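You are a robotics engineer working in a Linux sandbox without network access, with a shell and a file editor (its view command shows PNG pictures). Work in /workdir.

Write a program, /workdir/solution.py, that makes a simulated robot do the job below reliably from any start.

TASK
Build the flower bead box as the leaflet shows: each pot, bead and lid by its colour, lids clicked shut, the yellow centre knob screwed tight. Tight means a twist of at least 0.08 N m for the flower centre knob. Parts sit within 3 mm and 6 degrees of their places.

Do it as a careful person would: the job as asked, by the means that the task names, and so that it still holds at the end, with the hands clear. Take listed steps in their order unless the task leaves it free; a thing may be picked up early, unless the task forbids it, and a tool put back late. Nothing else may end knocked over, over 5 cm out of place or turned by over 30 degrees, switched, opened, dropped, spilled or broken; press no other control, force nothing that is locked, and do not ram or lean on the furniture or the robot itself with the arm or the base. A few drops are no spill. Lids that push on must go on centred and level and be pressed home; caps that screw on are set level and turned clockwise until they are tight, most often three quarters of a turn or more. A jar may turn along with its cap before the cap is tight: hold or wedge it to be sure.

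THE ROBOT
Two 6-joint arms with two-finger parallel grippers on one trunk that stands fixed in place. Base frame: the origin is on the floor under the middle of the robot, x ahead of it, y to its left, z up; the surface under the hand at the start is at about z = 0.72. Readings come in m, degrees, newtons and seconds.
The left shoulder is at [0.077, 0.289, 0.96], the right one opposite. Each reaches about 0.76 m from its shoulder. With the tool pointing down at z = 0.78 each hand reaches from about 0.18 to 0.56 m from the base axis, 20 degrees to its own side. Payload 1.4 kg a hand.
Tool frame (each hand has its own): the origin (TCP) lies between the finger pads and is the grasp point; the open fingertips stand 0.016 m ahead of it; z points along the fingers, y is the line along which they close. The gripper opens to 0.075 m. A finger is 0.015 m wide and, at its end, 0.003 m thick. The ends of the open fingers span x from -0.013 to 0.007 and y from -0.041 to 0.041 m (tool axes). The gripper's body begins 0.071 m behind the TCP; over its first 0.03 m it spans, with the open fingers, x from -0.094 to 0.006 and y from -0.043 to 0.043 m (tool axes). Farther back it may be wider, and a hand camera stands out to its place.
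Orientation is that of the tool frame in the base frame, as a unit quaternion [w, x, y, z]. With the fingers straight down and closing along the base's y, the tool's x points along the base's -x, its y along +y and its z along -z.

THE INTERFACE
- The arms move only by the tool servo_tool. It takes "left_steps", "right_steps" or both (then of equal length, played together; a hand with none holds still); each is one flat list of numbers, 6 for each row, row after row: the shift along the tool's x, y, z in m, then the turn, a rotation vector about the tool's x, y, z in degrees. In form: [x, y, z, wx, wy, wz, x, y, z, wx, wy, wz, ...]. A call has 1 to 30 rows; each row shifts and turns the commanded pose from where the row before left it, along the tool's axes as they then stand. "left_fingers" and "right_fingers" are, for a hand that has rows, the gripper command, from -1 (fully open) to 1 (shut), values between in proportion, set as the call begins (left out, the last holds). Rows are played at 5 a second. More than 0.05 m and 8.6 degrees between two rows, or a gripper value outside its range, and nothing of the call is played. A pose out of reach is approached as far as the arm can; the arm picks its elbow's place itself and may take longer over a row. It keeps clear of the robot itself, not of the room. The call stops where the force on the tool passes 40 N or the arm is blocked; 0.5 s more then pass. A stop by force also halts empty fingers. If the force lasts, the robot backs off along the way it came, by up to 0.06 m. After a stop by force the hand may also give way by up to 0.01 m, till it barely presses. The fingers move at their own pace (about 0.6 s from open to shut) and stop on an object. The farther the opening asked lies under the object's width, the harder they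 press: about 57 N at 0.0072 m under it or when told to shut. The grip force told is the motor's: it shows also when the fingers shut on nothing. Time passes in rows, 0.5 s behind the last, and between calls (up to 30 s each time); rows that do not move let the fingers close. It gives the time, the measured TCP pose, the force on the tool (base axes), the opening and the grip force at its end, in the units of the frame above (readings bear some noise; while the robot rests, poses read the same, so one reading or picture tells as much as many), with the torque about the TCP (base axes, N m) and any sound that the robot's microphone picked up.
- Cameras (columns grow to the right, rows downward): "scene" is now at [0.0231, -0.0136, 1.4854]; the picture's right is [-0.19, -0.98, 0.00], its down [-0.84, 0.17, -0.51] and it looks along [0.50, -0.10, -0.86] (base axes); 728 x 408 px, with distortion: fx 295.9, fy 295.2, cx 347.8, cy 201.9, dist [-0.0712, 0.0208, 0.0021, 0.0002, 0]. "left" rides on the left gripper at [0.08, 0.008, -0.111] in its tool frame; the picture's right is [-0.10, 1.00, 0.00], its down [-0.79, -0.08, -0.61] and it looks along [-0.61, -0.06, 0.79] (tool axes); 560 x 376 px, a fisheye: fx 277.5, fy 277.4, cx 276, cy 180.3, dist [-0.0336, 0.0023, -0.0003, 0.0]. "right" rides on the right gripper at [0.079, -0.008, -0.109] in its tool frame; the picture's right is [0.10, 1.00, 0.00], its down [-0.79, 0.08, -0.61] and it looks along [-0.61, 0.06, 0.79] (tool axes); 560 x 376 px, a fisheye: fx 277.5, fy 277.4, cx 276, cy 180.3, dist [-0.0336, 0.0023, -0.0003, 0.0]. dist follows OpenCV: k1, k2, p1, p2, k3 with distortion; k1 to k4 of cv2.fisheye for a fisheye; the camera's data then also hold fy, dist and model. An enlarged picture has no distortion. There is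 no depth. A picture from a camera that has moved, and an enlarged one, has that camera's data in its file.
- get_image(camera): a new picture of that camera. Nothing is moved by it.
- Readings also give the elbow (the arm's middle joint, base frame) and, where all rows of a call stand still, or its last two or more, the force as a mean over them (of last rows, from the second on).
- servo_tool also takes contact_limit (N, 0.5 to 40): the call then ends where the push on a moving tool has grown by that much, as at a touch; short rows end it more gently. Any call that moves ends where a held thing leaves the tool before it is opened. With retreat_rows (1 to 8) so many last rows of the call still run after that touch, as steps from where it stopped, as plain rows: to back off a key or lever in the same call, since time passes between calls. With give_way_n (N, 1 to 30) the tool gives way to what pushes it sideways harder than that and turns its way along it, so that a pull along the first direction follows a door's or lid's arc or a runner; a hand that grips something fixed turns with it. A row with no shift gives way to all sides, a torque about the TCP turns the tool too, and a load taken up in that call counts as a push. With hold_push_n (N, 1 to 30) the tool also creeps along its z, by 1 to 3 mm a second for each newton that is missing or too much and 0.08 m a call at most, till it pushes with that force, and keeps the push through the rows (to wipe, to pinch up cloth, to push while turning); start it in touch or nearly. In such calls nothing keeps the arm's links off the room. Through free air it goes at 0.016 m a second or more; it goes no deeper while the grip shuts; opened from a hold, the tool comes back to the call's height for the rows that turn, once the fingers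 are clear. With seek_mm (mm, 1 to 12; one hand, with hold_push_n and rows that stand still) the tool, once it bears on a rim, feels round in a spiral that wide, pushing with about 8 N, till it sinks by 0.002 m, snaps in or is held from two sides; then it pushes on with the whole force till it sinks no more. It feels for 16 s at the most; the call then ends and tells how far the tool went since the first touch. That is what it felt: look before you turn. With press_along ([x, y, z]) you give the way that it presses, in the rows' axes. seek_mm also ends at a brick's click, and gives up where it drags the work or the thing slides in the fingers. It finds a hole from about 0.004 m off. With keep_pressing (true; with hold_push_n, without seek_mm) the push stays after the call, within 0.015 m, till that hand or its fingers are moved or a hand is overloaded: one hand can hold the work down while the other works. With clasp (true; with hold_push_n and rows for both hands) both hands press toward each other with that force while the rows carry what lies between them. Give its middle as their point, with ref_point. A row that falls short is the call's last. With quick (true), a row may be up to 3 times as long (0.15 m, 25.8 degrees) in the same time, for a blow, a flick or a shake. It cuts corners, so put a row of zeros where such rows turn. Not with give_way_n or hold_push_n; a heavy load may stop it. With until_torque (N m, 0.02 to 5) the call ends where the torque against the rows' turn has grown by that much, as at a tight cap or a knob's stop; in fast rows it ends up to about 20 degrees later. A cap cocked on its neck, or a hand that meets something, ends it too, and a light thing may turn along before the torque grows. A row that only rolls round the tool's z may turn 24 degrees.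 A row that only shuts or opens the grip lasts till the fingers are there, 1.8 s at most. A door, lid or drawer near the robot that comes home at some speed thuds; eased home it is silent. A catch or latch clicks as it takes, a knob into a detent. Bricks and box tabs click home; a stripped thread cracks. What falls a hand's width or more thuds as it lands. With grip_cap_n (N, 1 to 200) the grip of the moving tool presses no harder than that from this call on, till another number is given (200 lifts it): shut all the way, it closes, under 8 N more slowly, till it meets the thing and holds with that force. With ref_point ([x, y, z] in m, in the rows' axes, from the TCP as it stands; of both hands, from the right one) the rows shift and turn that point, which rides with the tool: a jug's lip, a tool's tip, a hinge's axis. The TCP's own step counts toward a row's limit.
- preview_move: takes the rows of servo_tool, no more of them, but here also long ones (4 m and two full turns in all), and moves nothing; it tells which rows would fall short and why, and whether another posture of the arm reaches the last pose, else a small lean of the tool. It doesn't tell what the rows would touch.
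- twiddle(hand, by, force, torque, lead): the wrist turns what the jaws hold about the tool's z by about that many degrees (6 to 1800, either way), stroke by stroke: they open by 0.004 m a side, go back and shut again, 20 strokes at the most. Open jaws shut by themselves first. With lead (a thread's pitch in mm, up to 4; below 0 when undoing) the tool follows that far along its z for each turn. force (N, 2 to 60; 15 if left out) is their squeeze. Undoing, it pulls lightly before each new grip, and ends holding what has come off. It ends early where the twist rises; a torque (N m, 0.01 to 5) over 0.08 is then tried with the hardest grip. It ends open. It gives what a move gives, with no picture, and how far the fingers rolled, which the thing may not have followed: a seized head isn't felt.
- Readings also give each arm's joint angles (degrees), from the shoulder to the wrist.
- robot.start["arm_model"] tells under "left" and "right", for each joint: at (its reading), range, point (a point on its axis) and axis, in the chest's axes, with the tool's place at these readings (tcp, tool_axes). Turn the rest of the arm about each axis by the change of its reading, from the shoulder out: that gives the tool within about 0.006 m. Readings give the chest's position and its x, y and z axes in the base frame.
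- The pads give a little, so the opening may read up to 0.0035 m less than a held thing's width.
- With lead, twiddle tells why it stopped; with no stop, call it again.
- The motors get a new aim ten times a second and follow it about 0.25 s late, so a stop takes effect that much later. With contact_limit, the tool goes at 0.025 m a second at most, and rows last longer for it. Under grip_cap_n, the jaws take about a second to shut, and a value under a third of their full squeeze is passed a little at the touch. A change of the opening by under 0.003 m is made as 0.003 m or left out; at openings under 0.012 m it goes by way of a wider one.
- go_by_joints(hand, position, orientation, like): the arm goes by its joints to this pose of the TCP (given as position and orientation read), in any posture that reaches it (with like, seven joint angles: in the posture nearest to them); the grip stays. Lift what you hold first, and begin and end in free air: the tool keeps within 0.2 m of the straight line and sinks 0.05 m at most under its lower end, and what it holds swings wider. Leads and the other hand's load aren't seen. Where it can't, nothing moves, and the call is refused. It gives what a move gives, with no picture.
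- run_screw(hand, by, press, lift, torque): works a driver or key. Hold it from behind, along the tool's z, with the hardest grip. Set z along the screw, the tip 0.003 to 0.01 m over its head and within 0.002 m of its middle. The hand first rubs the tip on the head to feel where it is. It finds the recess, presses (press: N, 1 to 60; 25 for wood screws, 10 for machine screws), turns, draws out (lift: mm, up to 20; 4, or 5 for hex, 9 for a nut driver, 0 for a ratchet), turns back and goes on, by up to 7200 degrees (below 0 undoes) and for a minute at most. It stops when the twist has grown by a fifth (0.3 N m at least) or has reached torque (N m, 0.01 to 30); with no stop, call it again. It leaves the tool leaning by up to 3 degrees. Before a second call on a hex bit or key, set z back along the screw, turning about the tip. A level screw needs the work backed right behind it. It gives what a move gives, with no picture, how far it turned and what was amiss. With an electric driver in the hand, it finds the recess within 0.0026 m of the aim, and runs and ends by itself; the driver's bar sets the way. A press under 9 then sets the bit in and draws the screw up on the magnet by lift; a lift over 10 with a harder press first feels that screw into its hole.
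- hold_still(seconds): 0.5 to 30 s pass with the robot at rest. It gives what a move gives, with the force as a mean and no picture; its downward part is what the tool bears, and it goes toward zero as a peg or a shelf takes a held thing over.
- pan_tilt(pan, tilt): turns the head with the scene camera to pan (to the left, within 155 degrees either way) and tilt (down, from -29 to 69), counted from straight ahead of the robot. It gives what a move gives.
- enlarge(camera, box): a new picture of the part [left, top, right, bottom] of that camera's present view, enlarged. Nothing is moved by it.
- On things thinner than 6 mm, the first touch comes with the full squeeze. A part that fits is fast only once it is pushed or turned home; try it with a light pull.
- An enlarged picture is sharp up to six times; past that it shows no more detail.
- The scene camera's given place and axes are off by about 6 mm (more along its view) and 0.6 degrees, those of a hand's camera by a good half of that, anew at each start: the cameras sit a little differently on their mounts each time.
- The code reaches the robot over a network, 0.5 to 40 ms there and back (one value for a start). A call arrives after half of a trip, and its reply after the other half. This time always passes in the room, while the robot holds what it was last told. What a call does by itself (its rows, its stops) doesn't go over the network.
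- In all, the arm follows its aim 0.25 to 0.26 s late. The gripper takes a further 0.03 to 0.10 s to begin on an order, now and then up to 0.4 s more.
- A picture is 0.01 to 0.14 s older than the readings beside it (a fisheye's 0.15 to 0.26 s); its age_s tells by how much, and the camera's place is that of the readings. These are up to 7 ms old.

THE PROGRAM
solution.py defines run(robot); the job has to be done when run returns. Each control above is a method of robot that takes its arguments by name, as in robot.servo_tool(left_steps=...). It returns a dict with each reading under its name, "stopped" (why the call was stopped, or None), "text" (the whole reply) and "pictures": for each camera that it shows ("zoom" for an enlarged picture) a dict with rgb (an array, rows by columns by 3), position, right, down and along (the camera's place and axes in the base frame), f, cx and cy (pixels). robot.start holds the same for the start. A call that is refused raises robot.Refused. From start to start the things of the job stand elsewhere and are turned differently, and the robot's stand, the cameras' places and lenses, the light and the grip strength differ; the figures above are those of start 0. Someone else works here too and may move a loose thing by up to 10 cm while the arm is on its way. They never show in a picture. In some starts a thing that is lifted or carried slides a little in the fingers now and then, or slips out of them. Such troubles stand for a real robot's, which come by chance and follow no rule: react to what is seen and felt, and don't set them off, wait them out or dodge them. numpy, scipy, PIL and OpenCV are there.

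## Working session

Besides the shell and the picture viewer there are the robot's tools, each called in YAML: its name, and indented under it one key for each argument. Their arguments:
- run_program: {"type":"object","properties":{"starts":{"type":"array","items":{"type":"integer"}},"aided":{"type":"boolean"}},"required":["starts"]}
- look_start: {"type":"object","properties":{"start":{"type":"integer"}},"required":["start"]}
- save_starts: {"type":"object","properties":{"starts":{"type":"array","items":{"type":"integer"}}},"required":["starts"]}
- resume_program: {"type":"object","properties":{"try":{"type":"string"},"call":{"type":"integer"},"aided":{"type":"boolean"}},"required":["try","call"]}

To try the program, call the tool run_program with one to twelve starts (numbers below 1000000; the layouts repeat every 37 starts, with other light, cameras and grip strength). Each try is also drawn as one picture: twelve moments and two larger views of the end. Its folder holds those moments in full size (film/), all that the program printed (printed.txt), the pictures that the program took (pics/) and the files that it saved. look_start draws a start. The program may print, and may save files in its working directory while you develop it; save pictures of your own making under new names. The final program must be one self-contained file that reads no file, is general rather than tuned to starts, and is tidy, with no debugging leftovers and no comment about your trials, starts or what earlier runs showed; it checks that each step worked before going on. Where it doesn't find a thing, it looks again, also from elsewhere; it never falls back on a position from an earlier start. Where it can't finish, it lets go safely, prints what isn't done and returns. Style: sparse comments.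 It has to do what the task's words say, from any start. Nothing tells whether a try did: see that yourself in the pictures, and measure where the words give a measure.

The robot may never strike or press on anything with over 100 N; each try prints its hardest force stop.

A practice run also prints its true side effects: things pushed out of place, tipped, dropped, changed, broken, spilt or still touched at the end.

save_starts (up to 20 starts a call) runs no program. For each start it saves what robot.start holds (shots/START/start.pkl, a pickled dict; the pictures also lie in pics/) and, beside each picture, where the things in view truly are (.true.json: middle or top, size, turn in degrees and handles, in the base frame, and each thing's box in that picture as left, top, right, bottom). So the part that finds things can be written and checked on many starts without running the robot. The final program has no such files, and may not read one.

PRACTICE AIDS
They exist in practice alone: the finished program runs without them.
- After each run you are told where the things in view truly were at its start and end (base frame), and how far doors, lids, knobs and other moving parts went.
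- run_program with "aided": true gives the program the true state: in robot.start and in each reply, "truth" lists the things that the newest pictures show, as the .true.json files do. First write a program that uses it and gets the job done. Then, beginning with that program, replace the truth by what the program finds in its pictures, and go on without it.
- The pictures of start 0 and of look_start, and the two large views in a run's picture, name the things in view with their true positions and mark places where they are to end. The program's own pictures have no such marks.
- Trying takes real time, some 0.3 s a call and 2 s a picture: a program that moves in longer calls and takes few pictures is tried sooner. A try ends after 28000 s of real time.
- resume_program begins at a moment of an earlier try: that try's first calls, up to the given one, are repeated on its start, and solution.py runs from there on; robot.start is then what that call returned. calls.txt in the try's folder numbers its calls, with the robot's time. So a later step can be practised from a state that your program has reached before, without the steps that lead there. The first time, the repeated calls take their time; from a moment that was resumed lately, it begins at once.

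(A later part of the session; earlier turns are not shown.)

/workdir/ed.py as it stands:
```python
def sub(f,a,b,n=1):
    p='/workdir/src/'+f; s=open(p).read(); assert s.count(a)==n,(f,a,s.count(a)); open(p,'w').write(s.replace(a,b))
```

```bash
cd /workdir; grep -v "#D$" src/40_arm.py; python3 -m pyflakes solution.py 2>&1 | head
```

```text
# ---------------------------------------------------------------- one arm

JOINTS = [0, 1, 3, 4, 5, 6]
OPEN = 75 * MM
DOWN = turn("y", 180)
PLATE = (0.163, 0.766, 0.868)  # the robot's own mounting plate: front edge, underside and top
TIP = np.array([0, 0, 10 * MM])
STIFFNESS = np.array([80, 80, 80, 20, 9, 9])  # of the joints, in N m per radian
FRICTION = np.array([0.65, 0.85, 1.15, 0.8, 0.95, 0.87])  # in degrees by which the aim must lead
RESPONSE = np.array([0.84, 1.15, 1.0, 0.77, 0.82, 0.8])  # travel for each degree of a pulse beyond that


def tool(position, yaw, lean=0.0):
    """The tool pointing down, its camera on the near side at yaw 0; a lean points it ahead."""
    return shift(*position) @ turn("z", yaw) @ turn("y", -np.asarray(lean)) @ DOWN


def off_plate(points):
    x, z = points[..., 0], points[..., 2]
    return np.maximum(x - PLATE[0], np.maximum(PLATE[1] - z, z - PLATE[2])).min(-1)


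def above(T, height, way=UP):
    """A tool pose raised; close to the plate, it draws away from it as well."""
    return shift(np.clip(PLATE[0] + 0.045 - T[..., 0, 3], 0, 0.8 * height)) @ shift(*(k * height for k in way)) @ T


class Arm:
    def __init__(self, robot, hand):
        self.robot, self.hand = robot, hand
        self.side = 1 if hand == "left" else -1
        model = robot.start["arm_model"][hand]
        at, limits, point, axis = (np.array(model[k])[JOINTS] for k in ("at", "range", "point", "axis"))
        chest = np.array(robot.start["chest position"])[2] * UP
        self.low, self.high = limits.T
        self.base = np.r_[point[0, :2], point[1, 2]] + chest
        self.offset = apart(point[1], point[0])
        upper, fore = point[2] - point[1], point[3] - point[2]
        self.links = np.linalg.norm([upper, fore, np.cross(point[4] - point[3], axis[4])], axis=1)
        self.bend = at[2] - np.degrees(np.arccos(unit(upper) @ unit(fore)))
        self.reach = np.zeros(3)
        self.reach = apply(inv(self.forward(at)), np.array(model["tcp"]) + chest)
        self.aim = at
        self.error = np.zeros(12)  # joint zeros, base shift, camera tilt
        self.lens_shift = np.zeros(3)
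        self.sightings = []
        self.stick = np.zeros((2, 6))  # friction learnt on the spot: alike both ways, and one-sided
        self.snaps = 0
        self.read(robot.start)
        self.lens = Picture(robot.start["pictures"][hand])
        self.lens_mount = inv(self.reading) @ self.lens.pose
        self.white = self.lens.white
        self.load = None  # the part in the fingers, and how it is held:
        self.held = self.trust = self.grip = self.stance = self.width = self.spare = None

    # ---- kinematics

    def forward(self, q):
        q = np.moveaxis(np.asarray(q, float), -1, 0)
        (a, b, c), s = self.links, self.side
        return (shift(*self.base) @ turn("z", -s * q[0]) @ shift(self.offset) @ turn("y", q[1]) @ shift(z=a)
                @ turn("y", q[2] - self.bend) @ shift(z=b) @ turn("y", q[3] + self.bend) @ shift(z=c)
                @ turn("x", s * (90 - q[4])) @ turn("z", -s * q[5]) @ shift(*self.reach))

    def backward(self, T):
        """Joint angles for tool poses; NaN where they are out of reach."""
        a, b, c = self.links
        wrist = origin(T @ shift(*-self.reach)) - self.base
        azimuth = np.degrees(np.arctan2(wrist[..., 1], wrist[..., 0]))
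        R = turn("z", -azimuth) @ T
        pitch = np.arctan2(R[..., 0, 2], R[..., 2, 2]) % (2 * np.pi)
        r = np.hypot(wrist[..., 0], wrist[..., 1]) - self.offset - c * np.sin(pitch)
        z = wrist[..., 2] - c * np.cos(pitch)
        cosine = (r * r + z * z - a * a - b * b) / (2 * a * b)
        elbow = np.arccos(np.where(np.abs(cosine) < 1, cosine, np.nan))
        q2 = np.degrees(np.arctan2(r, z) - np.arctan2(b * np.sin(elbow), a + b * np.cos(elbow)))
        q3 = np.degrees(elbow) + self.bend
        q5 = 90 + self.side * np.degrees(np.arcsin(np.clip(R[..., 1, 2], -1, 1)))
        q6 = self.side * np.degrees(np.arctan2(-R[..., 1, 0], R[..., 1, 1]))
        return np.stack([-self.side * azimuth, q2, q3, np.degrees(pitch) - q2 - q3, q5, q6], -1)

    def true(self, q, error=None):
        error = self.error if error is None else error
        return shift(*error[6:9] * MM) @ self.forward(q + error[:6])

    def joints(self, T):
        return self.backward(shift(*-self.error[6:9] * MM) @ T) - self.error[:6]

    def room(self, q):
        """Degrees to the nearest joint limit or to a straight elbow."""
        low = np.maximum(self.low, [-180, -180, self.bend + 12, -180, -180, -180])
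        return np.nan_to_num(np.minimum(q - low, self.high - q).min(-1), nan=-90)

    @property
    def pose(self):
        return self.true(self.q)

    def read(self, reply):
        """Takes a reply in; the pose reading refines the coarser joint readings."""
        self.reply = reply
        self.gap = reply[self.hand + "_finger_gap"]
        self.snaps += bool(re.search(r"heard:.*(snap|click)", reply["text"]))
        w, x, y, z = reply[self.hand + "_orientation"]
        T = shift(*reply[self.hand + "_position"])
        T[:3, :3] = Rotation.from_quat([x, y, z, w]).as_matrix()
        q = np.array(reply[self.hand + "_joint angles"])[JOINTS]
        near = self.forward(q + np.vstack([np.zeros(6), np.eye(6) * 0.01]))
        e = np.c_[(origin(T) - origin(near)) / 6e-5, rotvec(T @ inv(near)) / 0.04]
        J = (e[0] - e[1:]).T / 0.01
        self.q = q + np.linalg.solve(J.T @ J + np.eye(6) / 0.03 ** 2, J.T @ e[0])
        self.reading = placed(self.forward(self.q), origin(T))

    # ---- camera

    def lens_fix(self, error=None):
        error = self.error if error is None else error
        return shift(*TIP) @ spin(error[9:]) @ shift(*(self.lens_shift - TIP))

    def look(self, centre=None, radius=0.0):
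        """A picture from the hand, enlarged round a point if one is given, in calibrated coordinates."""
        if centre is None:
            data = self.robot.get_image(camera=self.hand)["pictures"][self.hand]
        else:
            self.lens.pose = self.pose @ self.lens_fix() @ self.lens_mount
            uv = np.clip(self.lens.project(centre), 12, self.lens.size - 13)
            half = np.minimum(max(radius / self.lens.scale(centre), 45), np.minimum(uv, self.lens.size - 1 - uv))
            box = [int(v) for v in (*(uv - half), *(uv + half))]
            data = self.robot.enlarge(camera=self.hand, box=box)["pictures"]["zoom"]
        picture = Picture(data, self.white)
        picture.pose = self.pose @ self.lens_fix() @ inv(self.reading) @ picture.pose
        body = np.array(list(itertools.product((-94, 6), (-48, 48), (-64, -100)))) * MM
        near, far = (finger(self.gap, s) for s in (1, -1))
        picture.blockers = [planes(p) @ inv(self.pose) for p in (near, far, body)]
        return picture

    def find_fingertips(self):
        """Measures where the camera sits on the hand."""
        picture = self.look(apply(self.pose, TIP), 52 * MM)
        picture.blockers = []
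        shape = make_fingertips(self.gap)
        T, quality = picture.locate(shape, self.pose, 14 * MM, 0.12, slack=(0.03, 0.03, 0.03, 0.2, 0.2, 0.2))
        if quality > 0.8:
            self.lens_shift -= apply(inv(self.pose) @ T, TIP) - TIP
        return quality > 0.8

    def sighting(self, T):
        return self.q, inv(self.pose @ self.lens_fix()) @ T

    def learn(self, sightings, height, mark, surveyed, spread):
        """Calibrates on a thing seen standing level; gives its last pose in the new calibration."""
        self.sightings += [(*sighting, height, mark, surveyed, spread) for sighting in sightings]
        q, X, height, marks, surveyed, spread = (np.array(column) for column in zip(*self.sightings))
        same = (marks[:, None] == marks) / spread ** 2
        same /= same.sum(1, keepdims=True)
        first = same.argmax(1)

        def misfit(error):
            P = self.true(q, error) @ self.lens_fix(error) @ X
            xy = origin(P)[:, :2]
            yaw = wrap(yaw_of(P) - yaw_of(P[first]))
            rows = np.c_[(xy - same @ xy) / (0.8 * MM), (origin(P)[:, 2] - height) / (0.8 * MM),
                         np.degrees(P[:, :2, 2]) / 0.2, (yaw - same @ yaw) / 0.25] / spread[:, None]
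            anchor = np.nan_to_num(same @ xy - surveyed) / (3 * MM) * np.sqrt(same.diagonal())[:, None]
            return np.r_[rows.ravel(), anchor.ravel(), error / ([2] * 3 + [3] * 3 + [10, 10, 3] + [0.4] * 3)]

        result = least_squares(misfit, self.error, loss="soft_l1", f_scale=2, max_nfev=30)
        self.error = result.x
        return self.true(q[-1]) @ self.lens_fix() @ X[-1]

    # ---- motion

    def rows(self, aims):
        rows = []
        for aim in aims:
            aim = np.clip(aim, self.low + 0.5, self.high - 0.5)
            step = inv(self.forward(self.aim)) @ self.forward(aim)
            n = int(max(np.linalg.norm(origin(step)) / 0.045, np.linalg.norm(rotvec(step)) / 8)) + 1
            poses = self.forward(np.linspace(self.aim, aim, n + 1))
            steps = inv(poses[:-1]) @ poses[1:]
            rows += np.c_[origin(steps), rotvec(steps)].tolist()
            self.aim = aim
        return rows

    def play(self, aims, gap=None, **options):
        if self.aim is None:
            raise Trouble("the %s arm was stopped" % self.hand)
        rows = self.rows(aims)
        if gap is not None:
            options[self.hand + "_fingers"] = float(np.clip(1 - 2 * gap / OPEN, -1, 1))
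        for i in range(0, len(rows), 30):
            self.read(self.robot.servo_tool(**{self.hand + "_steps": sum(rows[i:i + 30], [])}, **options))
            if self.reply["stopped"]:
                self.aim = None
                raise Trouble(self.reply["stopped"])
            if "out of reach" in self.reply["text"]:
                self.aim = None
                if not self.anchor() or i + 30 < len(rows):
                    raise Trouble("the %s arm fell short" % self.hand)

    def anchor(self):
        """Sets the robot's aim to where the arm is. It drifts, and is unknown after a stop."""
        x, y, z, w = Rotation.from_matrix(self.reading[:3, :3]).as_quat()
        aim = self.backward(self.reading)
        try:
            self.read(self.robot.go_by_joints(hand=self.hand, position=origin(self.reading).tolist(),
                                              orientation=[w, x, y, z], like=self.reply[self.hand + "_joint angles"]))
        except self.robot.Refused:
            return False
        self.aim = None if self.reply["stopped"] else aim
        return self.aim is not None

    def regain(self):
        for _ in range(4):
            if self.aim is None:
                rise = self.reading[:3, :3].T @ [0.002, 0, 0.012]
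                self.read(self.robot.servo_tool(**{self.hand + "_steps": [*rise.tolist(), 0.0, 0.0, 0.0] * 4}))
                self.anchor()
        if self.aim is None:
            raise Trouble("the %s arm is stuck" % self.hand)

    def bearing(self, q, force):
        """What to add to the joints' aims so that the fingertips press straight down."""
        z = apply(self.true(np.asarray(q)[..., None, :] + np.vstack([np.zeros(6), np.eye(6) * 0.01])), [TIP])[..., 0, 2]
        return np.degrees(force * (z[..., :1] - z[..., 1:]) / np.radians(0.01) / STIFFNESS)

    def friction(self, q, way):
        weight = np.sin(np.radians(q)) * [0, 1, 0, 0, 0, 0]  # the shoulder's grows with the arm's reach
        return FRICTION + weight * (1.47 - 0.42 * way) + self.stick[0] + way * self.stick[1]

    def follow(self, path, pace, gap=None, push=0.0):
        """Runs along joint angles, leading each joint by its friction."""
        if not np.isfinite(path).all():
            raise Trouble("out of reach")
        steps = inv(self.forward(path[:-1])) @ self.forward(path[1:])
        length = np.r_[0, np.cumsum(np.maximum(np.linalg.norm(origin(steps), axis=1),
                                               np.linalg.norm(rotvec(steps), axis=1) * 0.005) + 1e-9)]
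        t = np.arange(int(length[-1] / pace) + (4 if length[-1] > 2 * pace else 2)) + 0.5
        at = np.r_[0, np.cumsum(np.minimum(np.minimum(t / 2.5, t[::-1] / 3.5), 1))]
        at *= length[-1] / at[-1]
        q = np.stack([np.interp(at, length, path[:, j]) for j in range(6)], 1)
        rate = np.diff(q, axis=0) / np.diff(at)[:, None] * min(length[-1], 0.03)
        lead = np.tanh(rate / 0.3) * 0.65 * self.friction(q[1:], np.sign(rate))
        q = q + self.bearing(q, push)
        self.play([*(q[1:] + lead), q[-1] + lead[-1], q[-1]], gap)

    def straight(self, start, goal, n=12):
        t = np.linspace(0, 1, n)[:, None]
        poses = self.true(start + t * (self.joints(goal) - start))
        return self.joints(placed(poses, origin(poses[0]) + t * (origin(goal) - origin(poses[0]))))

    def move(self, goal, pace=0.015, gap=None):
        self.follow(self.straight(self.q, goal), pace, gap)

    def plate_room(self, q, points):
        """How far the hand is from the mounting plate, both as it is and as the robot reads it."""
        return np.minimum(*(off_plate(apply(T, points)) for T in (self.true(q), self.forward(q))))

    def travel(self, goal, floor, pace=0.035, gap=None):
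        """Goes up to the height floor, across and down to the goal."""
        self.anchor()
        self.stick *= [[0.6], [0.25]]
        start, t = self.pose, np.linspace(0, 1, 30)[:, None]
        for height in floor + np.arange(0, 0.13, 0.02):
            a, b = (above(T, max(height - T[2, 3], 0)) for T in (start, goal))
            across = self.joints(a) + t * (self.joints(b) - self.joints(a))
            poses = self.true(across)
            even = self.joints(raised(poses, a[2, 3] + t[:, 0] * (b[2, 3] - a[2, 3]) - poses[:, 2, 3]))
            across = np.where((self.room(even) > 0)[:, None], even, across)
            if self.plate_room(across, hand_points(max(self.gap, gap or 0))).min() > -2 * MM:
                path = np.vstack([self.straight(self.q, a), across, self.straight(across[-1], goal)])
                return self.follow(path, pace, gap)
        raise Trouble("no clear way for the %s arm" % self.hand)

    def nudge(self, change):
        """A short pulse past each joint's friction; the friction is learnt from the result."""
        before, way = self.q, np.sign(change) * (np.abs(change) > 0.035)
        beyond = 0.14 * np.log(np.expm1(np.maximum(np.abs(change), 0.03) / RESPONSE / 0.14))
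        pulse = way * (self.friction(before, way) + beyond)
        self.play([before + pulse, before + pulse, before + change * np.abs(way)])
        short = np.clip(way * (before + change - self.q), -0.5, 0.5)
        self.stick = np.clip(self.stick + [0.25 * short, 0.45 * short * way], -0.7, 0.7)

    def settle(self, goal, point=TIP, within=1.0 * MM, tilt=1.2, depth=None, tries=10):
        """Brings a point of the tool to its goal, if it can with the joints that move most evenly."""
        scale = np.array([within, within, depth or within, tilt, tilt, tilt])
        for _ in range(tries + 1):
            near = self.true(self.q + np.vstack([np.zeros(6), np.eye(6) * 0.01]))
            e = np.c_[apply(goal, point) - apply(near, [point])[:, 0], rotvec(goal @ inv(near))] / scale
            worst = max(np.hypot(*e[0, :2]), np.hypot(*e[0, 3:5]), abs(e[0, 2]), abs(e[0, 5]))
            if worst < 1 or _ == tries:
                return worst < 1
            weight = np.array([1, 1, 1, 0.15, 0.15, 0.5])
            J = (e[0] - e[1:]).T / 0.01
            for used in ([1, 3, 4, 5], [0, 1, 3, 4, 5], [1, 2, 3, 4, 5], [0, 1, 2, 3, 4, 5]):
                change = np.zeros(6)
                change[used] = np.linalg.lstsq(J[:, used] * weight[:, None], e[0] * weight, rcond=None)[0]
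                if np.linalg.norm(e[0] - J @ change) < 0.75:
                    break
            self.nudge(change * min(1, 2.5 / np.abs(change).max()))

    def push(self, force):
        self.play([self.q + self.bearing(self.q, force)] * 3)

    def ease(self, gap):
        """Stops pushing, then opens."""
        self.play([self.q] * 2)
        self.set_gap(gap)

    def set_gap(self, gap):
        order = {self.hand + "_steps": [0.0] * 6, self.hand + "_fingers": float(np.clip(1 - 2 * gap / OPEN, -1, 1))}
        self.read(self.robot.servo_tool(**order))

    def shut(self, force):
        self.play([self.aim] * 2, 0.0, grip_cap_n=force)
python3.13: No module named pyflakes
```

```bash
cd /workdir; cat > e42.py <<'EOF'
from ed import sub
sub('40_arm.py','''        for _ in range(tries + 1):
            near =''','''        for tried in range(tries + 1):
            near =''')
sub('40_arm.py','if worst < 1 or _ == tries:','if worst < 1 or tried == tries:')
EOF
python3 e42.py; python3 build.py final; awk 'length>120' solution.py; python3 -c "import solution; print('ok')"; cp solution.py final_038.py; cp -r src src_038; diff final_034.py final_038.py
```

```text
1781 lines
ok
486c486
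< def above(T, height):
---
> def above(T, height, way=UP):
488c488
<     return shift(np.clip(PLATE[0] + 0.045 - T[..., 0, 3], 0, 0.8 * height), 0, height) @ T
---
>     return shift(np.clip(PLATE[0] + 0.045 - T[..., 0, 3], 0, 0.8 * height)) @ shift(*(k * height for k in way)) @ T
749c749
<         for _ in range(tries + 1):
---
>         for tried in range(tries + 1):
753c753
<             if worst < 1 or _ == tries:
---
>             if worst < 1 or tried == tries:
788a789,791
> ANY_TILT = (0.02, 0.02, 0.02, 20, 20, 20)
> TILTS = np.array([turn("z", way) @ turn("y", tilt) @ turn("z", -way) for tilt in range(0, 92, 13)
>                   for way in np.linspace(0, 360, 1 + int(27 * np.sin(np.radians(tilt))), endpoint=False)])
811a815,818
>     def leaning(self):
>         return self.kind != "bead" and tilt_of(self.pose) > 12
> 
>     @property
813c820,822
<         """A level frame at the part; a lying bead's x runs along its hole."""
---
>         """The frame that grips are given in: level unless the part leans. A lying bead's x runs along its hole."""
>         if self.leaning:
>             return self.pose
819a829,841
>     def seek(self, picture, point, reach):
>         """Fits the part near a point at any tilt, as when it has fallen on something."""
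>         shape, best = self.shape, (None, 0.0)
>         turns = np.vstack([TILTS @ turn("z", yaw) for yaw in range(0, REPEAT[self.kind], 12)])
>         poses = np.vstack([shift(*picture.ground(picture.project(point), MAT + height)) @ turns
>                            for height in (0.015, 0.04)]) @ shift(*-shape.corners.mean(0))
>         for _, T in picture.match(shape, poses, reach, 1.5 * MM)[:40]:
>             T, quality = picture.fit(shape, T, 4 * MM, ANY_TILT)
>             whole = len(picture.edges(shape, T)) > 0.45 * len(shape.fixed)
>             if quality > best[1] and whole and picture.share(self.colour, apply(T, shape.skin)) > 0.3:
>                 best = T, quality
>         return best
> 
942c964
<         """What a patch of colour may be: (score, part, pose)."""
---
>         """What a patch of colour may be: (part, pose, how well it fits)."""
954c976
<                 yield quality + 0.15 * (kind == "pot"), part, T  # a lid's outline fits a pot's rim as well
---
>                 yield part, T, quality
958,968c980,1005
<     def find_loose(self, pictures):
<         """The best sighting of each part that is not on the foot."""
<         readings, found = [], {}
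<         for picture, colour in itertools.product(pictures, COLOURS + ("yellow",)):
<             for p, area in self.patches(picture, colour):
<                 if apart(p, origin(self.foot.pose)) > 0.08 and apart(p, picture.eye) < 1.3 * (picture.eye[2] - TABLE):
<                     readings += self.readings(picture, colour, p, area)
<         for _, part, T in sorted(readings, key=lambda item: -item[0]):
<             if all(apart(origin(T), origin(found[other])) > 0.025 for other in found if other.colour == part.colour):
<                 found.setdefault(part, T)
<         return found
---
>     def find_loose(self, pictures, wanted):
>         """The best sighting of each wanted part. What stands clear of the foot is tried first."""
>         patches = [(picture, colour, p, area) for picture in pictures for colour in COLOURS + ("yellow",)
>                    for p, area in self.patches(picture, colour)
>                    if apart(p, picture.eye) < 1.3 * (picture.eye[2] - TABLE)]
>         readings = [reading for patch in patches if apart(patch[2], origin(self.foot.pose)) > 0.08
>                     for reading in self.readings(*patch)]
>         found = {part: (T, 1.0) for part, T in self.others() if part.fitted is not None}
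> 
>         def free(colour, p, least=0, room=0.025):
>             return all(apart(p, origin(T)) > room for part, (T, quality) in found.items()
>                        if part.colour == colour and quality > least)
> 
>         for part, T, quality in sorted(readings, key=lambda item: -item[2] - 0.15 * (item[0].kind == "pot")):
>             if free(part.colour, origin(T)):  # a lid's outline fits a pot's rim as well, hence the pot's lead
>                 found.setdefault(part, (T, quality))
>         for part in wanted:
>             if part.kind != "bead" and found.get(part, (None, 0))[1] < 0.65:
>                 fits = [part.seek(picture, p, 25 * MM) for picture, colour, p, area in patches
>                         if colour == part.colour and area > 5e-4 and free(colour, p, 0.65)]
>                 fits = [fit for fit in fits if fit[1] > 0.8 and free(part.colour, origin(fit[0]), 0.65, 0.03)]
>                 found.update({part: better(*fits)} if fits else {})
>         return {part: found[part][0] for part in wanted if part in found}
> 
>     def loose(self):
>         return [part for part in self.parts.values() if part.fitted is None and part is not self.foot]
1146d1182
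< ANY_TILT = (0.02, 0.02, 0.02, 20, 20, 20)
1174c1210
<         found = self.table.find_loose(pictures)
---
>         found = self.table.find_loose(pictures, self.table.loose())
1188,1190c1224,1225
<         for part, T in self.table.find_loose([picture]).items():
<             if part.pose is None:
<                 part.put(T)
---
>         for part, T in self.table.find_loose([picture], [p for p in self.table.loose() if p.pose is None]).items():
>             part.put(T)
1231,1233c1266,1268
<         if quality < 0.75 and part.kind in ("pot", "lid") and not near:
<             turned = picture.locate(part.shape, part.pose, 25 * MM, 0.04, range(0, 360, 9), slack=ANY_TILT)
<             T, quality = better((T, quality), (turned[0], turned[1] - 0.1))
---
>         if quality < 0.75 and part.kind in ("pot", "lid", "knob") and not near:
>             otherwise = part.seek(picture, origin(part.pose), 35 * MM)
>             T, quality = better((T, quality), (otherwise[0], otherwise[1] - 0.1))
1296,1297c1331
<             yaw = (yaw_of(part.frame) - yaw_of(planned) + step / 2) % step - step / 2
<             return placed(planned @ turn("z", yaw), origin(part.pose))
---
>             return part.frame @ turn("z", step * round(yaw_of(inv(part.frame) @ planned) / step))
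1300c1334,1335
<         arm.travel(above(planned @ grips.poses[grip], 0.05), self.floor(arm), gap=max(grips.gap[grip], 40 * MM))
---
>         arm.travel(above(planned @ grips.poses[grip], 0.05, planned[:3, 2]), self.floor(arm),
>                    gap=max(grips.gap[grip], 40 * MM))
1302,1303c1337,1339
<         if part.stance != stance or apart(origin(frame()), origin(planned)) > 0.015 \
<                 or abs(yaw_of(inv(planned) @ frame())) > 20:
---
>         change = inv(planned) @ frame()
>         if part.stance != stance or np.linalg.norm(origin(change)) > 0.018 \
>                 or abs(yaw_of(change)) > 20 or tilt_of(change) > 10:
1305,1309c1341,1345
<         goal = frame() @ grips.poses[grip]
<         arm.move(above(goal, 0.028), gap=grips.gap[grip])
<         arm.settle(above(goal, 0.028), within=spare / 6, tilt=2, depth=3 * MM, tries=4)
<         arm.move(raised(goal, 6 * MM), 0.01)
<         arm.settle(raised(goal, 4 * MM), within=spare / 7, tilt=2, depth=2.5 * MM, tries=3)
---
>         goal, way = frame() @ grips.poses[grip], frame()[:3, 2]
>         arm.move(above(goal, 0.028, way), gap=grips.gap[grip])
>         arm.settle(above(goal, 0.028, way), within=spare / 6, tilt=2, depth=3 * MM, tries=4)
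>         arm.move(shift(*way * 6 * MM) @ goal, 0.01)
>         arm.settle(shift(*way * 4 * MM) @ goal, within=spare / 7, tilt=2, depth=2.5 * MM, tries=3)
1594c1630
<         if near and (part.kind != "lid" or part in self.clicked):
---
>         if near and not part.leaning and (part.kind != "lid" or part in self.clicked):
```

run_program:
  starts: [400,403,406,409,412,415,418,421,424,427,430,433]

```text
start 400: the program ran to its end; ended at 1337 s after 901 calls; force stops 0; side effects: none; picture: runs/038_start400/film.png
truly, at the start (base frame, m): flower box foot middle [0.576, 0.02, 0.751], turned -90.0 degrees; round bead middle [0.444, 0.173, 0.728], turned 177.0 degrees; petal pot middle [0.502, 0.315, 0.738], turned -12.0 degrees; petal pot middle [0.585, 0.346, 0.738], turned -50.0 degrees; round bead middle [0.415, -0.105, 0.728], turned -70.0 degrees; round bead middle [0.477, -0.12, 0.734], turned 92.0 degrees; petal pot middle [0.589, 0.262, 0.738], turned -105.0 degrees; petal pot middle [0.589, 0.173, 0.738], turned -70.0 degrees; round bead middle [0.462, 0.103, 0.734], turned 82.0 degrees; petal pot middle [0.539, 0.435, 0.738], turned 129.0 degrees; round bead middle [0.36, 0.181, 0.728], turned -94.0 degrees; petal lid middle [0.499, -0.207, 0.738], turned -75.0 degrees; petal lid middle [0.585, -0.312, 0.738], turned -125.0 degrees; petal lid middle [0.589, -0.134, 0.738], turned -100.0 degrees; petal lid middle [0.59, -0.223, 0.738], turned -65.0 degrees; petal lid middle [0.499, -0.288, 0.738], turned -110.0 degrees
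truly, at the end (base frame, m): flower box foot middle [0.331, 0.001, 0.745], turned -93.0 degrees; round bead middle [0.383, -0.001, 0.743], turned -155.0 degrees; petal pot middle [0.34, -0.049, 0.743], turned -163.0 degrees; petal pot middle [0.343, 0.051, 0.743], turned -21.0 degrees; round bead middle [0.341, -0.055, 0.743], turned -144.0 degrees; petal pot middle [0.378, -0.001, 0.743], turned -93.0 degrees; petal pot middle [0.284, 0.034, 0.743], turned 51.0 degrees; round bead middle [0.279, 0.037, 0.743], turned -137.0 degrees; petal pot middle [0.281, -0.027, 0.743], turned 123.0 degrees; round bead middle [0.345, 0.056, 0.743], turned -25.0 degrees; petal lid middle [0.378, -0.001, 0.761], turned -93.0 degrees; petal lid middle [0.34, -0.049, 0.761], turned -163.0 degrees; petal lid middle [0.281, -0.027, 0.761], turned 123.0 degrees; petal lid middle [0.284, 0.034, 0.761], turned 51.0 degrees; petal lid middle [0.343, 0.051, 0.761], turned -21.0 degrees; flower centre knob middle [0.325, 0.001, 0.769], turned 75.0 degrees
The box is built.

start 403: the program ran to its end; ended at 1462 s after 971 calls; force stops 0; side effects: none; picture: runs/038_start403/film.png
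truly, at the start (base frame, m): flower box foot middle [0.576, -0.03, 0.751], turned -90.0 degrees; round bead middle [0.419, 0.146, 0.728], turned -86.0 degrees; petal pot middle [0.487, 0.232, 0.738], turned 89.0 degrees; petal pot middle [0.585, 0.296, 0.738], turned -50.0 degrees; round bead middle [0.419, -0.207, 0.728], turned 146.0 degrees; round bead middle [0.513, -0.161, 0.734], turned -153.0 degrees; petal pot middle [0.589, 0.212, 0.738], turned -105.0 degrees; petal pot middle [0.589, 0.123, 0.738], turned -70.0 degrees; round bead middle [0.372, 0.126, 0.728], turned 69.0 degrees; petal pot middle [0.499, 0.339, 0.738], turned -80.0 degrees; round bead middle [0.403, 0.232, 0.728], turned -161.0 degrees; petal lid middle [0.494, -0.24, 0.738], turned 43.0 degrees; petal lid middle [0.585, -0.362, 0.738], turned -125.0 degrees; petal lid middle [0.589, -0.184, 0.738], turned -100.0 degrees; petal lid middle [0.59, -0.273, 0.738], turned -65.0 degrees; petal lid middle [0.499, -0.338, 0.738], turned -110.0 degrees
truly, at the end (base frame, m): flower box foot middle [0.343, -0.007, 0.745], turned -89.0 degrees; round bead middle [0.395, -0.006, 0.743], turned 78.0 degrees; petal pot middle [0.354, -0.056, 0.743], turned -160.0 degrees; petal pot middle [0.352, 0.044, 0.743], turned -17.0 degrees; round bead middle [0.356, -0.061, 0.743], turned 76.0 degrees; round bead middle [0.29, -0.042, 0.743], turned -111.0 degrees; petal pot middle [0.389, -0.006, 0.743], turned -89.0 degrees; petal pot middle [0.294, 0.023, 0.743], turned 55.0 degrees; round bead middle [0.289, 0.027, 0.743], turned -146.0 degrees; petal pot middle [0.294, -0.039, 0.743], turned 127.0 degrees; petal lid middle [0.389, -0.006, 0.761], turned -89.0 degrees; petal lid middle [0.354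, -0.056, 0.761], turned -160.0 degrees; petal lid middle [0.294, -0.039, 0.761], turned 128.0 degrees; petal lid middle [0.294, 0.023, 0.761], turned 55.0 degrees; petal lid middle [0.352, 0.044, 0.761], turned -17.0 degrees; flower centre knob middle [0.337, -0.007, 0.769], turned -171.0 degrees
The box is built.

start 406: the program ran to its end; ended at 1435 s after 990 calls; force stops 0; side effects: none; picture: runs/038_start406/film.png
truly, at the start (base frame, m): flower box foot middle [0.476, -0.08, 0.751], turned -90.0 degrees; round bead middle [0.387, 0.047, 0.734], turned 79.0 degrees; petal pot middle [0.377, 0.198, 0.738], turned -132.0 degrees; petal pot middle [0.485, 0.246, 0.738], turned -50.0 degrees; round bead middle [0.325, -0.294, 0.728], turned -170.0 degrees; round bead middle [0.409, -0.207, 0.734], turned 2.0 degrees; petal pot middle [0.489, 0.162, 0.738], turned -105.0 degrees; petal pot middle [0.489, 0.073, 0.738], turned -70.0 degrees; round bead middle [0.323, -0.051, 0.728], turned 23.0 degrees; petal pot middle [0.399, 0.289, 0.738], turned -80.0 degrees; round bead middle [0.413, 0.125, 0.734], turned -132.0 degrees; petal lid middle [0.399, -0.307, 0.738], turned -75.0 degrees; petal lid middle [0.485, -0.412, 0.738], turned -125.0 degrees; petal lid middle [0.489, -0.234, 0.738], turned -100.0 degrees; petal lid middle [0.49, -0.323, 0.738], turned -65.0 degrees; petal lid middle [0.399, -0.388, 0.738], turned -110.0 degrees
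truly, at the end (base frame, m): flower box foot middle [0.428, -0.028, 0.751], turned -90.0 degrees; petal pot middle [0.439, -0.079, 0.749], turned -162.0 degrees; petal pot middle [0.438, 0.022, 0.749], turned -18.0 degrees; round bead middle [0.44, -0.085, 0.749], turned 117.0 degrees; round bead middle [0.375, -0.063, 0.749], turned -141.0 degrees; petal pot middle [0.475, -0.029, 0.749], turned -90.0 degrees; petal pot middle [0.379, 0.003, 0.749], turned 53.0 degrees; round bead middle [0.374, 0.006, 0.749], turned 166.0 degrees; petal pot middle [0.38, -0.059, 0.749], turned 126.0 degrees; round bead middle [0.44, 0.027, 0.749], turned -55.0 degrees; petal lid middle [0.475, -0.029, 0.767], turned -91.0 degrees; petal lid middle [0.439, -0.079, 0.767], turned -162.0 degrees; petal lid middle [0.38, -0.059, 0.767], turned 126.0 degrees; petal lid middle [0.379, 0.003, 0.767], turned 53.0 degrees; petal lid middle [0.438, 0.022, 0.767], turned -19.0 degrees; flower centre knob middle [0.422, -0.028, 0.775], turned -45.0 degrees
Trouble with the foot: the blue bead is not where it was
The box is built.

start 409: the program ran to its end; ended at 1404 s after 998 calls; force stops 0; side effects: none; picture: runs/038_start409/film.png
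truly, at the start (base frame, m): flower box foot middle [0.526, 0.07, 0.751], turned -90.0 degrees; round bead middle [0.424, 0.218, 0.734], turned 5.0 degrees; petal pot middle [0.45, 0.353, 0.738], turned -120.0 degrees; petal pot middle [0.535, 0.396, 0.738], turned -50.0 degrees; round bead middle [0.358, -0.111, 0.728], turned -20.0 degrees; round bead middle [0.435, -0.045, 0.734], turned -90.0 degrees; petal pot middle [0.539, 0.312, 0.738], turned -105.0 degrees; petal pot middle [0.539, 0.223, 0.738], turned -70.0 degrees; round bead middle [0.435, 0.185, 0.734], turned -90.0 degrees; petal pot middle [0.44, 0.448, 0.738], turned 11.0 degrees; round bead middle [0.478, 0.269, 0.734], turned 99.0 degrees; petal lid middle [0.435, -0.122, 0.738], turned -68.0 degrees; petal lid middle [0.535, -0.262, 0.738], turned -125.0 degrees; petal lid middle [0.523, -0.081, 0.738], turned -58.0 degrees; petal lid middle [0.54, -0.173, 0.738], turned -65.0 degrees; petal lid middle [0.449, -0.238, 0.738], turned -110.0 degrees
truly, at the end (base frame, m): flower box foot middle [0.307, 0.002, 0.745], turned -161.0 degrees; round bead middle [0.324, -0.049, 0.743], turned -69.0 degrees; petal pot middle [0.263, -0.024, 0.743], turned 127.0 degrees; petal pot middle [0.358, 0.008, 0.743], turned -88.0 degrees; round bead middle [0.257, -0.028, 0.743], turned -89.0 degrees; petal pot middle [0.322, -0.043, 0.743], turned -161.0 degrees; petal pot middle [0.321, 0.058, 0.743], turned -18.0 degrees; round bead middle [0.323, 0.064, 0.743], turned -17.0 degrees; petal pot middle [0.262, 0.037, 0.743], turned 55.0 degrees; petal lid middle [0.322, -0.043, 0.761], turned -161.0 degrees; petal lid middle [0.263, -0.024, 0.761], turned 127.0 degrees; petal lid middle [0.262,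 0.037, 0.761], turned 55.0 degrees; petal lid middle [0.321, 0.058, 0.761], turned -19.0 degrees; petal lid middle [0.358, 0.008, 0.761], turned -88.0 degrees; flower centre knob middle [0.305, 0.007, 0.769], turned -24.0 degrees
The box is built.

start 412: the program ran to its end; ended at 1433 s after 992 calls; force stops 0; side effects: none; picture: runs/038_start412/film.png
truly, at the start (base frame, m): flower box foot middle [0.476, 0.02, 0.751], turned -90.0 degrees; round bead middle [0.274, 0.189, 0.728], turned 96.0 degrees; petal pot middle [0.383, 0.297, 0.738], turned -37.0 degrees; petal pot middle [0.485, 0.346, 0.738], turned -50.0 degrees; round bead middle [0.368, -0.135, 0.734], turned -2.0 degrees; round bead middle [0.308, -0.122, 0.728], turned -86.0 degrees; petal pot middle [0.489, 0.262, 0.738], turned -105.0 degrees; petal pot middle [0.489, 0.173, 0.738], turned -70.0 degrees; round bead middle [0.36, 0.13, 0.734], turned -9.0 degrees; petal pot middle [0.395, 0.441, 0.738], turned -122.0 degrees; round bead middle [0.341, 0.228, 0.728], turned -11.0 degrees; petal lid middle [0.399, -0.207, 0.738], turned -75.0 degrees; petal lid middle [0.485, -0.312, 0.738], turned -125.0 degrees; petal lid middle [0.489, -0.134, 0.738], turned -100.0 degrees; petal lid middle [0.49, -0.223, 0.738], turned -65.0 degrees; petal lid middle [0.402, -0.296, 0.738], turned -179.0 degrees
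truly, at the end (base frame, m): flower box foot middle [0.427, 0.02, 0.751], turned -89.0 degrees; round bead middle [0.481, 0.022, 0.749], turned -159.0 degrees; petal pot middle [0.438, -0.03, 0.749], turned -161.0 degrees; petal pot middle [0.438, 0.071, 0.749], turned -17.0 degrees; round bead middle [0.44, -0.036, 0.749], turned -32.0 degrees; round bead middle [0.375, -0.015, 0.749], turned 130.0 degrees; petal pot middle [0.475, 0.021, 0.749], turned -89.0 degrees; petal pot middle [0.378, 0.05, 0.749], turned 55.0 degrees; round bead middle [0.374, 0.054, 0.749], turned 137.0 degrees; petal pot middle [0.379, -0.012, 0.749], turned 127.0 degrees; round bead middle [0.439, 0.077, 0.749], turned -135.0 degrees; petal lid middle [0.475, 0.021, 0.767], turned -88.0 degrees; petal lid middle [0.438, -0.03, 0.767], turned -160.0 degrees; petal lid middle [0.379, -0.012, 0.767], turned 127.0 degrees; petal lid middle [0.378, 0.051, 0.767], turned 55.0 degrees; petal lid middle [0.438, 0.071, 0.767], turned -19.0 degrees
The box is built.

start 415: the program ran to its end; ended at 1340 s after 918 calls; force stops 0; side effects: none; picture: runs/038_start415/film.png
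truly, at the start (base frame, m): flower box foot middle [0.526, -0.08, 0.751], turned -90.0 degrees; round bead middle [0.3, 0.113, 0.728], turned 143.0 degrees; petal pot middle [0.445, 0.203, 0.738], turned -7.0 degrees; petal pot middle [0.535, 0.246, 0.738], turned -50.0 degrees; round bead middle [0.423, -0.239, 0.734], turned 132.0 degrees; round bead middle [0.435, -0.195, 0.734], turned -90.0 degrees; petal pot middle [0.539, 0.162, 0.738], turned -105.0 degrees; petal pot middle [0.51, 0.069, 0.738], turned -95.0 degrees; round bead middle [0.416, -0.023, 0.734], turned -91.0 degrees; petal pot middle [0.492, 0.333, 0.738], turned 3.0 degrees; round bead middle [0.393, 0.192, 0.728], turned -81.0 degrees; petal lid middle [0.449, -0.307, 0.738], turned -75.0 degrees; petal lid middle [0.535, -0.412, 0.738], turned -125.0 degrees; petal lid middle [0.539, -0.234, 0.738], turned -100.0 degrees; petal lid middle [0.54, -0.323, 0.738], turned -65.0 degrees; petal lid middle [0.449, -0.388, 0.738], turned -110.0 degrees
truly, at the end (base frame, m): flower box foot middle [0.309, -0.025, 0.745], turned -161.0 degrees; round bead middle [0.326, -0.075, 0.743], turned 73.0 degrees; petal pot middle [0.265, -0.052, 0.743], turned 127.0 degrees; petal pot middle [0.36, -0.019, 0.743], turned -88.0 degrees; round bead middle [0.26, -0.055, 0.743], turned 2.0 degrees; round bead middle [0.259, 0.015, 0.743], turned 34.0 degrees; petal pot middle [0.324, -0.07, 0.743], turned -161.0 degrees; petal pot middle [0.322, 0.031, 0.743], turned -18.0 degrees; petal pot middle [0.264, 0.011, 0.743], turned 55.0 degrees; round bead middle [0.366, -0.019, 0.743], turned 159.0 degrees; petal lid middle [0.324, -0.07, 0.761], turned -161.0 degrees; petal lid middle [0.265, -0.052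, 0.761], turned 127.0 degrees; petal lid middle [0.264, 0.011, 0.761], turned 56.0 degrees; petal lid middle [0.322, 0.031, 0.761], turned -18.0 degrees; petal lid middle [0.36, -0.019, 0.761], turned -89.0 degrees; flower centre knob middle [0.307, -0.02, 0.769], turned -179.0 degrees
The box is built.

start 418: the program ran to its end; ended at 1519 s after 1008 calls; force stops 0; side effects: none; picture: runs/038_start418/film.png
truly, at the start (base frame, m): flower box foot middle [0.476, -0.13, 0.751], turned -90.0 degrees; round bead middle [0.359, 0.043, 0.734], turned -103.0 degrees; petal pot middle [0.391, 0.157, 0.738], turned 153.0 degrees; petal pot middle [0.485, 0.196, 0.738], turned -50.0 degrees; round bead middle [0.32, -0.319, 0.728], turned -175.0 degrees; round bead middle [0.385, -0.245, 0.734], turned -90.0 degrees; petal pot middle [0.482, 0.105, 0.738], turned 162.0 degrees; petal pot middle [0.483, 0.007, 0.738], turned -111.0 degrees; round bead middle [0.385, -0.015, 0.734], turned -90.0 degrees; petal pot middle [0.399, 0.239, 0.738], turned -80.0 degrees; round bead middle [0.422, 0.076, 0.734], turned -162.0 degrees; petal lid middle [0.399, -0.357, 0.738], turned -75.0 degrees; petal lid middle [0.485, -0.462, 0.738], turned -125.0 degrees; petal lid middle [0.489, -0.284, 0.738], turned -100.0 degrees; petal lid middle [0.49, -0.373, 0.738], turned -65.0 degrees; petal lid middle [0.399, -0.438, 0.738], turned -110.0 degrees
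truly, at the end (base frame, m): flower box foot middle [0.427, -0.04, 0.751], turned -91.0 degrees; round bead middle [0.48, -0.041, 0.749], turned 63.0 degrees; petal pot middle [0.437, -0.091, 0.749], turned -162.0 degrees; petal pot middle [0.438, 0.009, 0.749], turned -19.0 degrees; round bead middle [0.439, -0.096, 0.749], turned -173.0 degrees; round bead middle [0.373, -0.075, 0.749], turned 123.0 degrees; petal pot middle [0.474, -0.041, 0.749], turned -92.0 degrees; petal pot middle [0.379, -0.008, 0.749], turned 53.0 degrees; petal pot middle [0.378, -0.071, 0.749], turned 126.0 degrees; round bead middle [0.439, 0.015, 0.749], turned -4.0 degrees; petal lid middle [0.474, -0.041, 0.767], turned -91.0 degrees; petal lid middle [0.437, -0.091, 0.767], turned -161.0 degrees; petal lid middle [0.378, -0.071, 0.767], turned 126.0 degrees; petal lid middle [0.379, -0.008, 0.767], turned 52.0 degrees; petal lid middle [0.438, 0.009, 0.767], turned -20.0 degrees; flower centre knob middle [0.421, -0.04, 0.775], turned 84.0 degrees
The box is built.

start 421: the program ran to its end; ended at 1330 s after 890 calls; force stops 0; side effects: none; picture: runs/038_start421/film.png
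truly, at the start (base frame, m): flower box foot middle [0.526, -0.03, 0.751], turned -90.0 degrees; round bead middle [0.319, 0.154, 0.728], turned 111.0 degrees; petal pot middle [0.44, 0.253, 0.738], turned -117.0 degrees; petal pot middle [0.535, 0.296, 0.738], turned -50.0 degrees; round bead middle [0.477, -0.19, 0.734], turned -79.0 degrees; round bead middle [0.372, -0.118, 0.728], turned -168.0 degrees; petal pot middle [0.546, 0.219, 0.738], turned 97.0 degrees; petal pot middle [0.533, 0.1, 0.738], turned -96.0 degrees; round bead middle [0.435, 0.085, 0.734], turned -90.0 degrees; petal pot middle [0.494, 0.389, 0.738], turned 12.0 degrees; round bead middle [0.34, 0.101, 0.728], turned 66.0 degrees; petal lid middle [0.449, -0.257, 0.738], turned -75.0 degrees; petal lid middle [0.535, -0.362, 0.738], turned -125.0 degrees; petal lid middle [0.539, -0.184, 0.738], turned -100.0 degrees; petal lid middle [0.54, -0.273, 0.738], turned -65.0 degrees; petal lid middle [0.449, -0.338, 0.738], turned -110.0 degrees
truly, at the end (base frame, m): flower box foot middle [0.313, 0.001, 0.745], turned -90.0 degrees; round bead middle [0.367, 0.002, 0.743], turned 111.0 degrees; petal pot middle [0.324, -0.049, 0.743], turned -162.0 degrees; petal pot middle [0.324, 0.051, 0.743], turned -18.0 degrees; round bead middle [0.327, -0.054, 0.743], turned -152.0 degrees; round bead middle [0.261, -0.033, 0.743], turned 138.0 degrees; petal pot middle [0.361, 0.001, 0.743], turned -90.0 degrees; petal pot middle [0.265, 0.032, 0.743], turned 54.0 degrees; round bead middle [0.26, 0.036, 0.743], turned 61.0 degrees; petal pot middle [0.265, -0.029, 0.743], turned 126.0 degrees; round bead middle [0.326, 0.057, 0.743], turned -70.0 degrees; petal lid middle [0.361, 0.001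, 0.761], turned -90.0 degrees; petal lid middle [0.324, -0.049, 0.761], turned -162.0 degrees; petal lid middle [0.265, -0.029, 0.761], turned 126.0 degrees; petal lid middle [0.265, 0.032, 0.761], turned 54.0 degrees; petal lid middle [0.324, 0.051, 0.761], turned -18.0 degrees
The box is built.

start 424: the program ran to its end; ended at 1437 s after 946 calls; force stops 0; side effects: none; picture: runs/038_start424/film.png
truly, at the start (base frame, m): flower box foot middle [0.476, -0.08, 0.751], turned -90.0 degrees; round bead middle [0.418, 0.074, 0.734], turned -34.0 degrees; petal pot middle [0.386, 0.224, 0.738], turned 157.0 degrees; petal pot middle [0.476, 0.307, 0.738], turned 7.0 degrees; round bead middle [0.297, -0.274, 0.728], turned 109.0 degrees; round bead middle [0.397, -0.229, 0.734], turned -56.0 degrees; petal pot middle [0.489, 0.162, 0.738], turned -105.0 degrees; petal pot middle [0.489, 0.073, 0.738], turned -70.0 degrees; round bead middle [0.361, 0.002, 0.734], turned 77.0 degrees; petal pot middle [0.39, 0.327, 0.738], turned 60.0 degrees; round bead middle [0.406, 0.153, 0.734], turned 104.0 degrees; petal lid middle [0.399, -0.307, 0.738], turned -75.0 degrees; petal lid middle [0.485, -0.412, 0.738], turned -125.0 degrees; petal lid middle [0.483, -0.224, 0.738], turned 151.0 degrees; petal lid middle [0.49, -0.323, 0.738], turned -65.0 degrees; petal lid middle [0.399, -0.388, 0.738], turned -110.0 degrees
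truly, at the end (base frame, m): flower box foot middle [0.431, -0.019, 0.751], turned -90.0 degrees; round bead middle [0.484, -0.02, 0.749], turned -94.0 degrees; petal pot middle [0.441, -0.07, 0.749], turned -163.0 degrees; petal pot middle [0.441, 0.031, 0.749], turned -18.0 degrees; round bead middle [0.442, -0.076, 0.749], turned 36.0 degrees; round bead middle [0.377, -0.054, 0.749], turned 152.0 degrees; petal pot middle [0.478, -0.02, 0.749], turned -90.0 degrees; petal pot middle [0.382, 0.012, 0.749], turned 53.0 degrees; petal pot middle [0.382, -0.05, 0.749], turned 126.0 degrees; round bead middle [0.443, 0.037, 0.749], turned 173.0 degrees; petal lid middle [0.478, -0.02, 0.767], turned -91.0 degrees; petal lid middle [0.441, -0.07, 0.767], turned -163.0 degrees; petal lid middle [0.382, -0.05, 0.767], turned 126.0 degrees; petal lid middle [0.382, 0.012, 0.767], turned 52.0 degrees; petal lid middle [0.441, 0.031, 0.767], turned -19.0 degrees; flower centre knob middle [0.425, -0.019, 0.775], turned 100.0 degrees
The box is built.

start 427: the program ran to its end; ended at 1290 s after 875 calls; force stops 0; side effects: none; picture: runs/038_start427/film.png
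truly, at the start (base frame, m): flower box foot middle [0.526, 0.02, 0.751], turned -90.0 degrees; round bead middle [0.309, 0.185, 0.728], turned -76.0 degrees; petal pot middle [0.451, 0.283, 0.738], turned -90.0 degrees; petal pot middle [0.535, 0.346, 0.738], turned -50.0 degrees; round bead middle [0.367, -0.195, 0.728], turned 137.0 degrees; round bead middle [0.364, -0.128, 0.728], turned -155.0 degrees; petal pot middle [0.539, 0.262, 0.738], turned -105.0 degrees; petal pot middle [0.539, 0.173, 0.738], turned -70.0 degrees; round bead middle [0.396, 0.152, 0.728], turned -111.0 degrees; petal pot middle [0.426, 0.425, 0.738], turned -104.0 degrees; round bead middle [0.344, 0.315, 0.728], turned -27.0 degrees; petal lid middle [0.449, -0.207, 0.738], turned -75.0 degrees; petal lid middle [0.535, -0.312, 0.738], turned -125.0 degrees; petal lid middle [0.539, -0.134, 0.738], turned -100.0 degrees; petal lid middle [0.54, -0.223, 0.738], turned -65.0 degrees; petal lid middle [0.449, -0.288, 0.738], turned -110.0 degrees
truly, at the end (base frame, m): flower box foot middle [0.303, 0.01, 0.745], turned -91.0 degrees; round bead middle [0.356, 0.01, 0.743], turned -77.0 degrees; petal pot middle [0.313, -0.04, 0.743], turned -163.0 degrees; petal pot middle [0.315, 0.06, 0.743], turned -19.0 degrees; round bead middle [0.315, -0.045, 0.743], turned 80.0 degrees; round bead middle [0.25, -0.022, 0.743], turned 59.0 degrees; petal pot middle [0.35, 0.01, 0.743], turned -91.0 degrees; petal pot middle [0.255, 0.043, 0.743], turned 52.0 degrees; round bead middle [0.251, 0.047, 0.743], turned 170.0 degrees; petal pot middle [0.254, -0.019, 0.743], turned 125.0 degrees; round bead middle [0.318, 0.065, 0.743], turned 47.0 degrees; petal lid middle [0.35, 0.01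, 0.761], turned -92.0 degrees; petal lid middle [0.313, -0.04, 0.761], turned -164.0 degrees; petal lid middle [0.254, -0.019, 0.761], turned 125.0 degrees; petal lid middle [0.255, 0.043, 0.761], turned 52.0 degrees; petal lid middle [0.315, 0.06, 0.761], turned -20.0 degrees
The box is built.

start 430: the program ran to its end; ended at 1373 s after 937 calls; force stops 0; side effects: none; picture: runs/038_start430/film.png
truly, at the start (base frame, m): flower box foot middle [0.476, -0.03, 0.751], turned -90.0 degrees; round bead middle [0.413, 0.144, 0.734], turned 148.0 degrees; petal pot middle [0.4, 0.253, 0.738], turned -120.0 degrees; petal pot middle [0.485, 0.296, 0.738], turned -50.0 degrees; round bead middle [0.307, -0.155, 0.728], turned 100.0 degrees; round bead middle [0.319, -0.122, 0.728], turned -73.0 degrees; petal pot middle [0.489, 0.212, 0.738], turned -105.0 degrees; petal pot middle [0.489, 0.123, 0.738], turned -70.0 degrees; round bead middle [0.288, 0.1, 0.728], turned 88.0 degrees; petal pot middle [0.378, 0.375, 0.738], turned 28.0 degrees; round bead middle [0.191, 0.062, 0.728], turned -60.0 degrees; petal lid middle [0.399, -0.257, 0.738], turned -75.0 degrees; petal lid middle [0.485, -0.362, 0.738], turned -125.0 degrees; petal lid middle [0.49, -0.182, 0.738], turned -12.0 degrees; petal lid middle [0.49, -0.273, 0.738], turned -65.0 degrees; petal lid middle [0.399, -0.338, 0.738], turned -110.0 degrees
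truly, at the end (base frame, m): flower box foot middle [0.427, -0.019, 0.751], turned -162.0 degrees; round bead middle [0.442, -0.071, 0.749], turned 72.0 degrees; petal pot middle [0.382, -0.045, 0.749], turned 126.0 degrees; petal pot middle [0.477, -0.015, 0.749], turned -90.0 degrees; round bead middle [0.378, -0.049, 0.749], turned -43.0 degrees; round bead middle [0.377, 0.02, 0.749], turned 131.0 degrees; petal pot middle [0.441, -0.065, 0.749], turned -162.0 degrees; petal pot middle [0.441, 0.037, 0.749], turned -19.0 degrees; round bead middle [0.443, 0.043, 0.749], turned 154.0 degrees; petal pot middle [0.382, 0.017, 0.749], turned 54.0 degrees; round bead middle [0.484, -0.015, 0.749], turned -120.0 degrees; petal lid middle [0.441, -0.065, 0.767], turned -161.0 degrees; petal lid middle [0.382, -0.045, 0.767], turned 126.0 degrees; petal lid middle [0.382, 0.017, 0.767], turned 54.0 degrees; petal lid middle [0.441, 0.037, 0.767], turned -19.0 degrees; petal lid middle [0.477, -0.015, 0.767], turned -90.0 degrees
Trouble with finding the parts: the foot has moved
The box is built.

start 433: the program ran to its end; ended at 1637 s after 1146 calls; force stops 0; side effects: none; picture: runs/038_start433/film.png
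truly, at the start (base frame, m): flower box foot middle [0.476, 0.02, 0.751], turned -90.0 degrees; round bead middle [0.356, 0.165, 0.734], turned -36.0 degrees; petal pot middle [0.4, 0.303, 0.738], turned -120.0 degrees; petal pot middle [0.485, 0.346, 0.738], turned -50.0 degrees; round bead middle [0.306, -0.14, 0.728], turned -144.0 degrees; round bead middle [0.363, -0.084, 0.734], turned -21.0 degrees; petal pot middle [0.489, 0.262, 0.738], turned -105.0 degrees; petal pot middle [0.476, 0.155, 0.738], turned 82.0 degrees; round bead middle [0.335, 0.052, 0.729], turned 90.0 degrees; petal pot middle [0.41, 0.437, 0.738], turned -78.0 degrees; round bead middle [0.344, 0.209, 0.729], turned -93.0 degrees; petal lid middle [0.399, -0.207, 0.738], turned -75.0 degrees; petal lid middle [0.498, -0.3, 0.738], turned -110.0 degrees; petal lid middle [0.45, -0.139, 0.738], turned -92.0 degrees; petal lid middle [0.482, -0.216, 0.738], turned -7.0 degrees; petal lid middle [0.375, -0.309, 0.738], turned -94.0 degrees
truly, at the end (base frame, m): flower box foot middle [0.427, 0.022, 0.751], turned -90.0 degrees; round bead middle [0.481, 0.023, 0.749], turned 8.0 degrees; petal pot middle [0.437, -0.028, 0.749], turned -162.0 degrees; petal pot middle [0.437, 0.073, 0.749], turned -19.0 degrees; round bead middle [0.439, -0.034, 0.749], turned 145.0 degrees; round bead middle [0.373, -0.012, 0.749], turned -136.0 degrees; petal pot middle [0.474, 0.023, 0.749], turned -89.0 degrees; petal pot middle [0.378, 0.053, 0.749], turned 53.0 degrees; round bead middle [0.373, 0.057, 0.749], turned 3.0 degrees; petal pot middle [0.378, -0.009, 0.749], turned 126.0 degrees; petal lid middle [0.474, 0.023, 0.767], turned -89.0 degrees; petal lid middle [0.437, -0.028, 0.767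], turned -161.0 degrees; petal lid middle [0.378, -0.009, 0.767], turned 127.0 degrees; petal lid middle [0.378, 0.053, 0.767], turned 53.0 degrees; petal lid middle [0.437, 0.073, 0.767], turned -19.0 degrees; flower centre knob middle [0.421, 0.022, 0.775], turned 98.0 degrees
Trouble with the purple bead: the purple bead is not where it was
The box is built.
```

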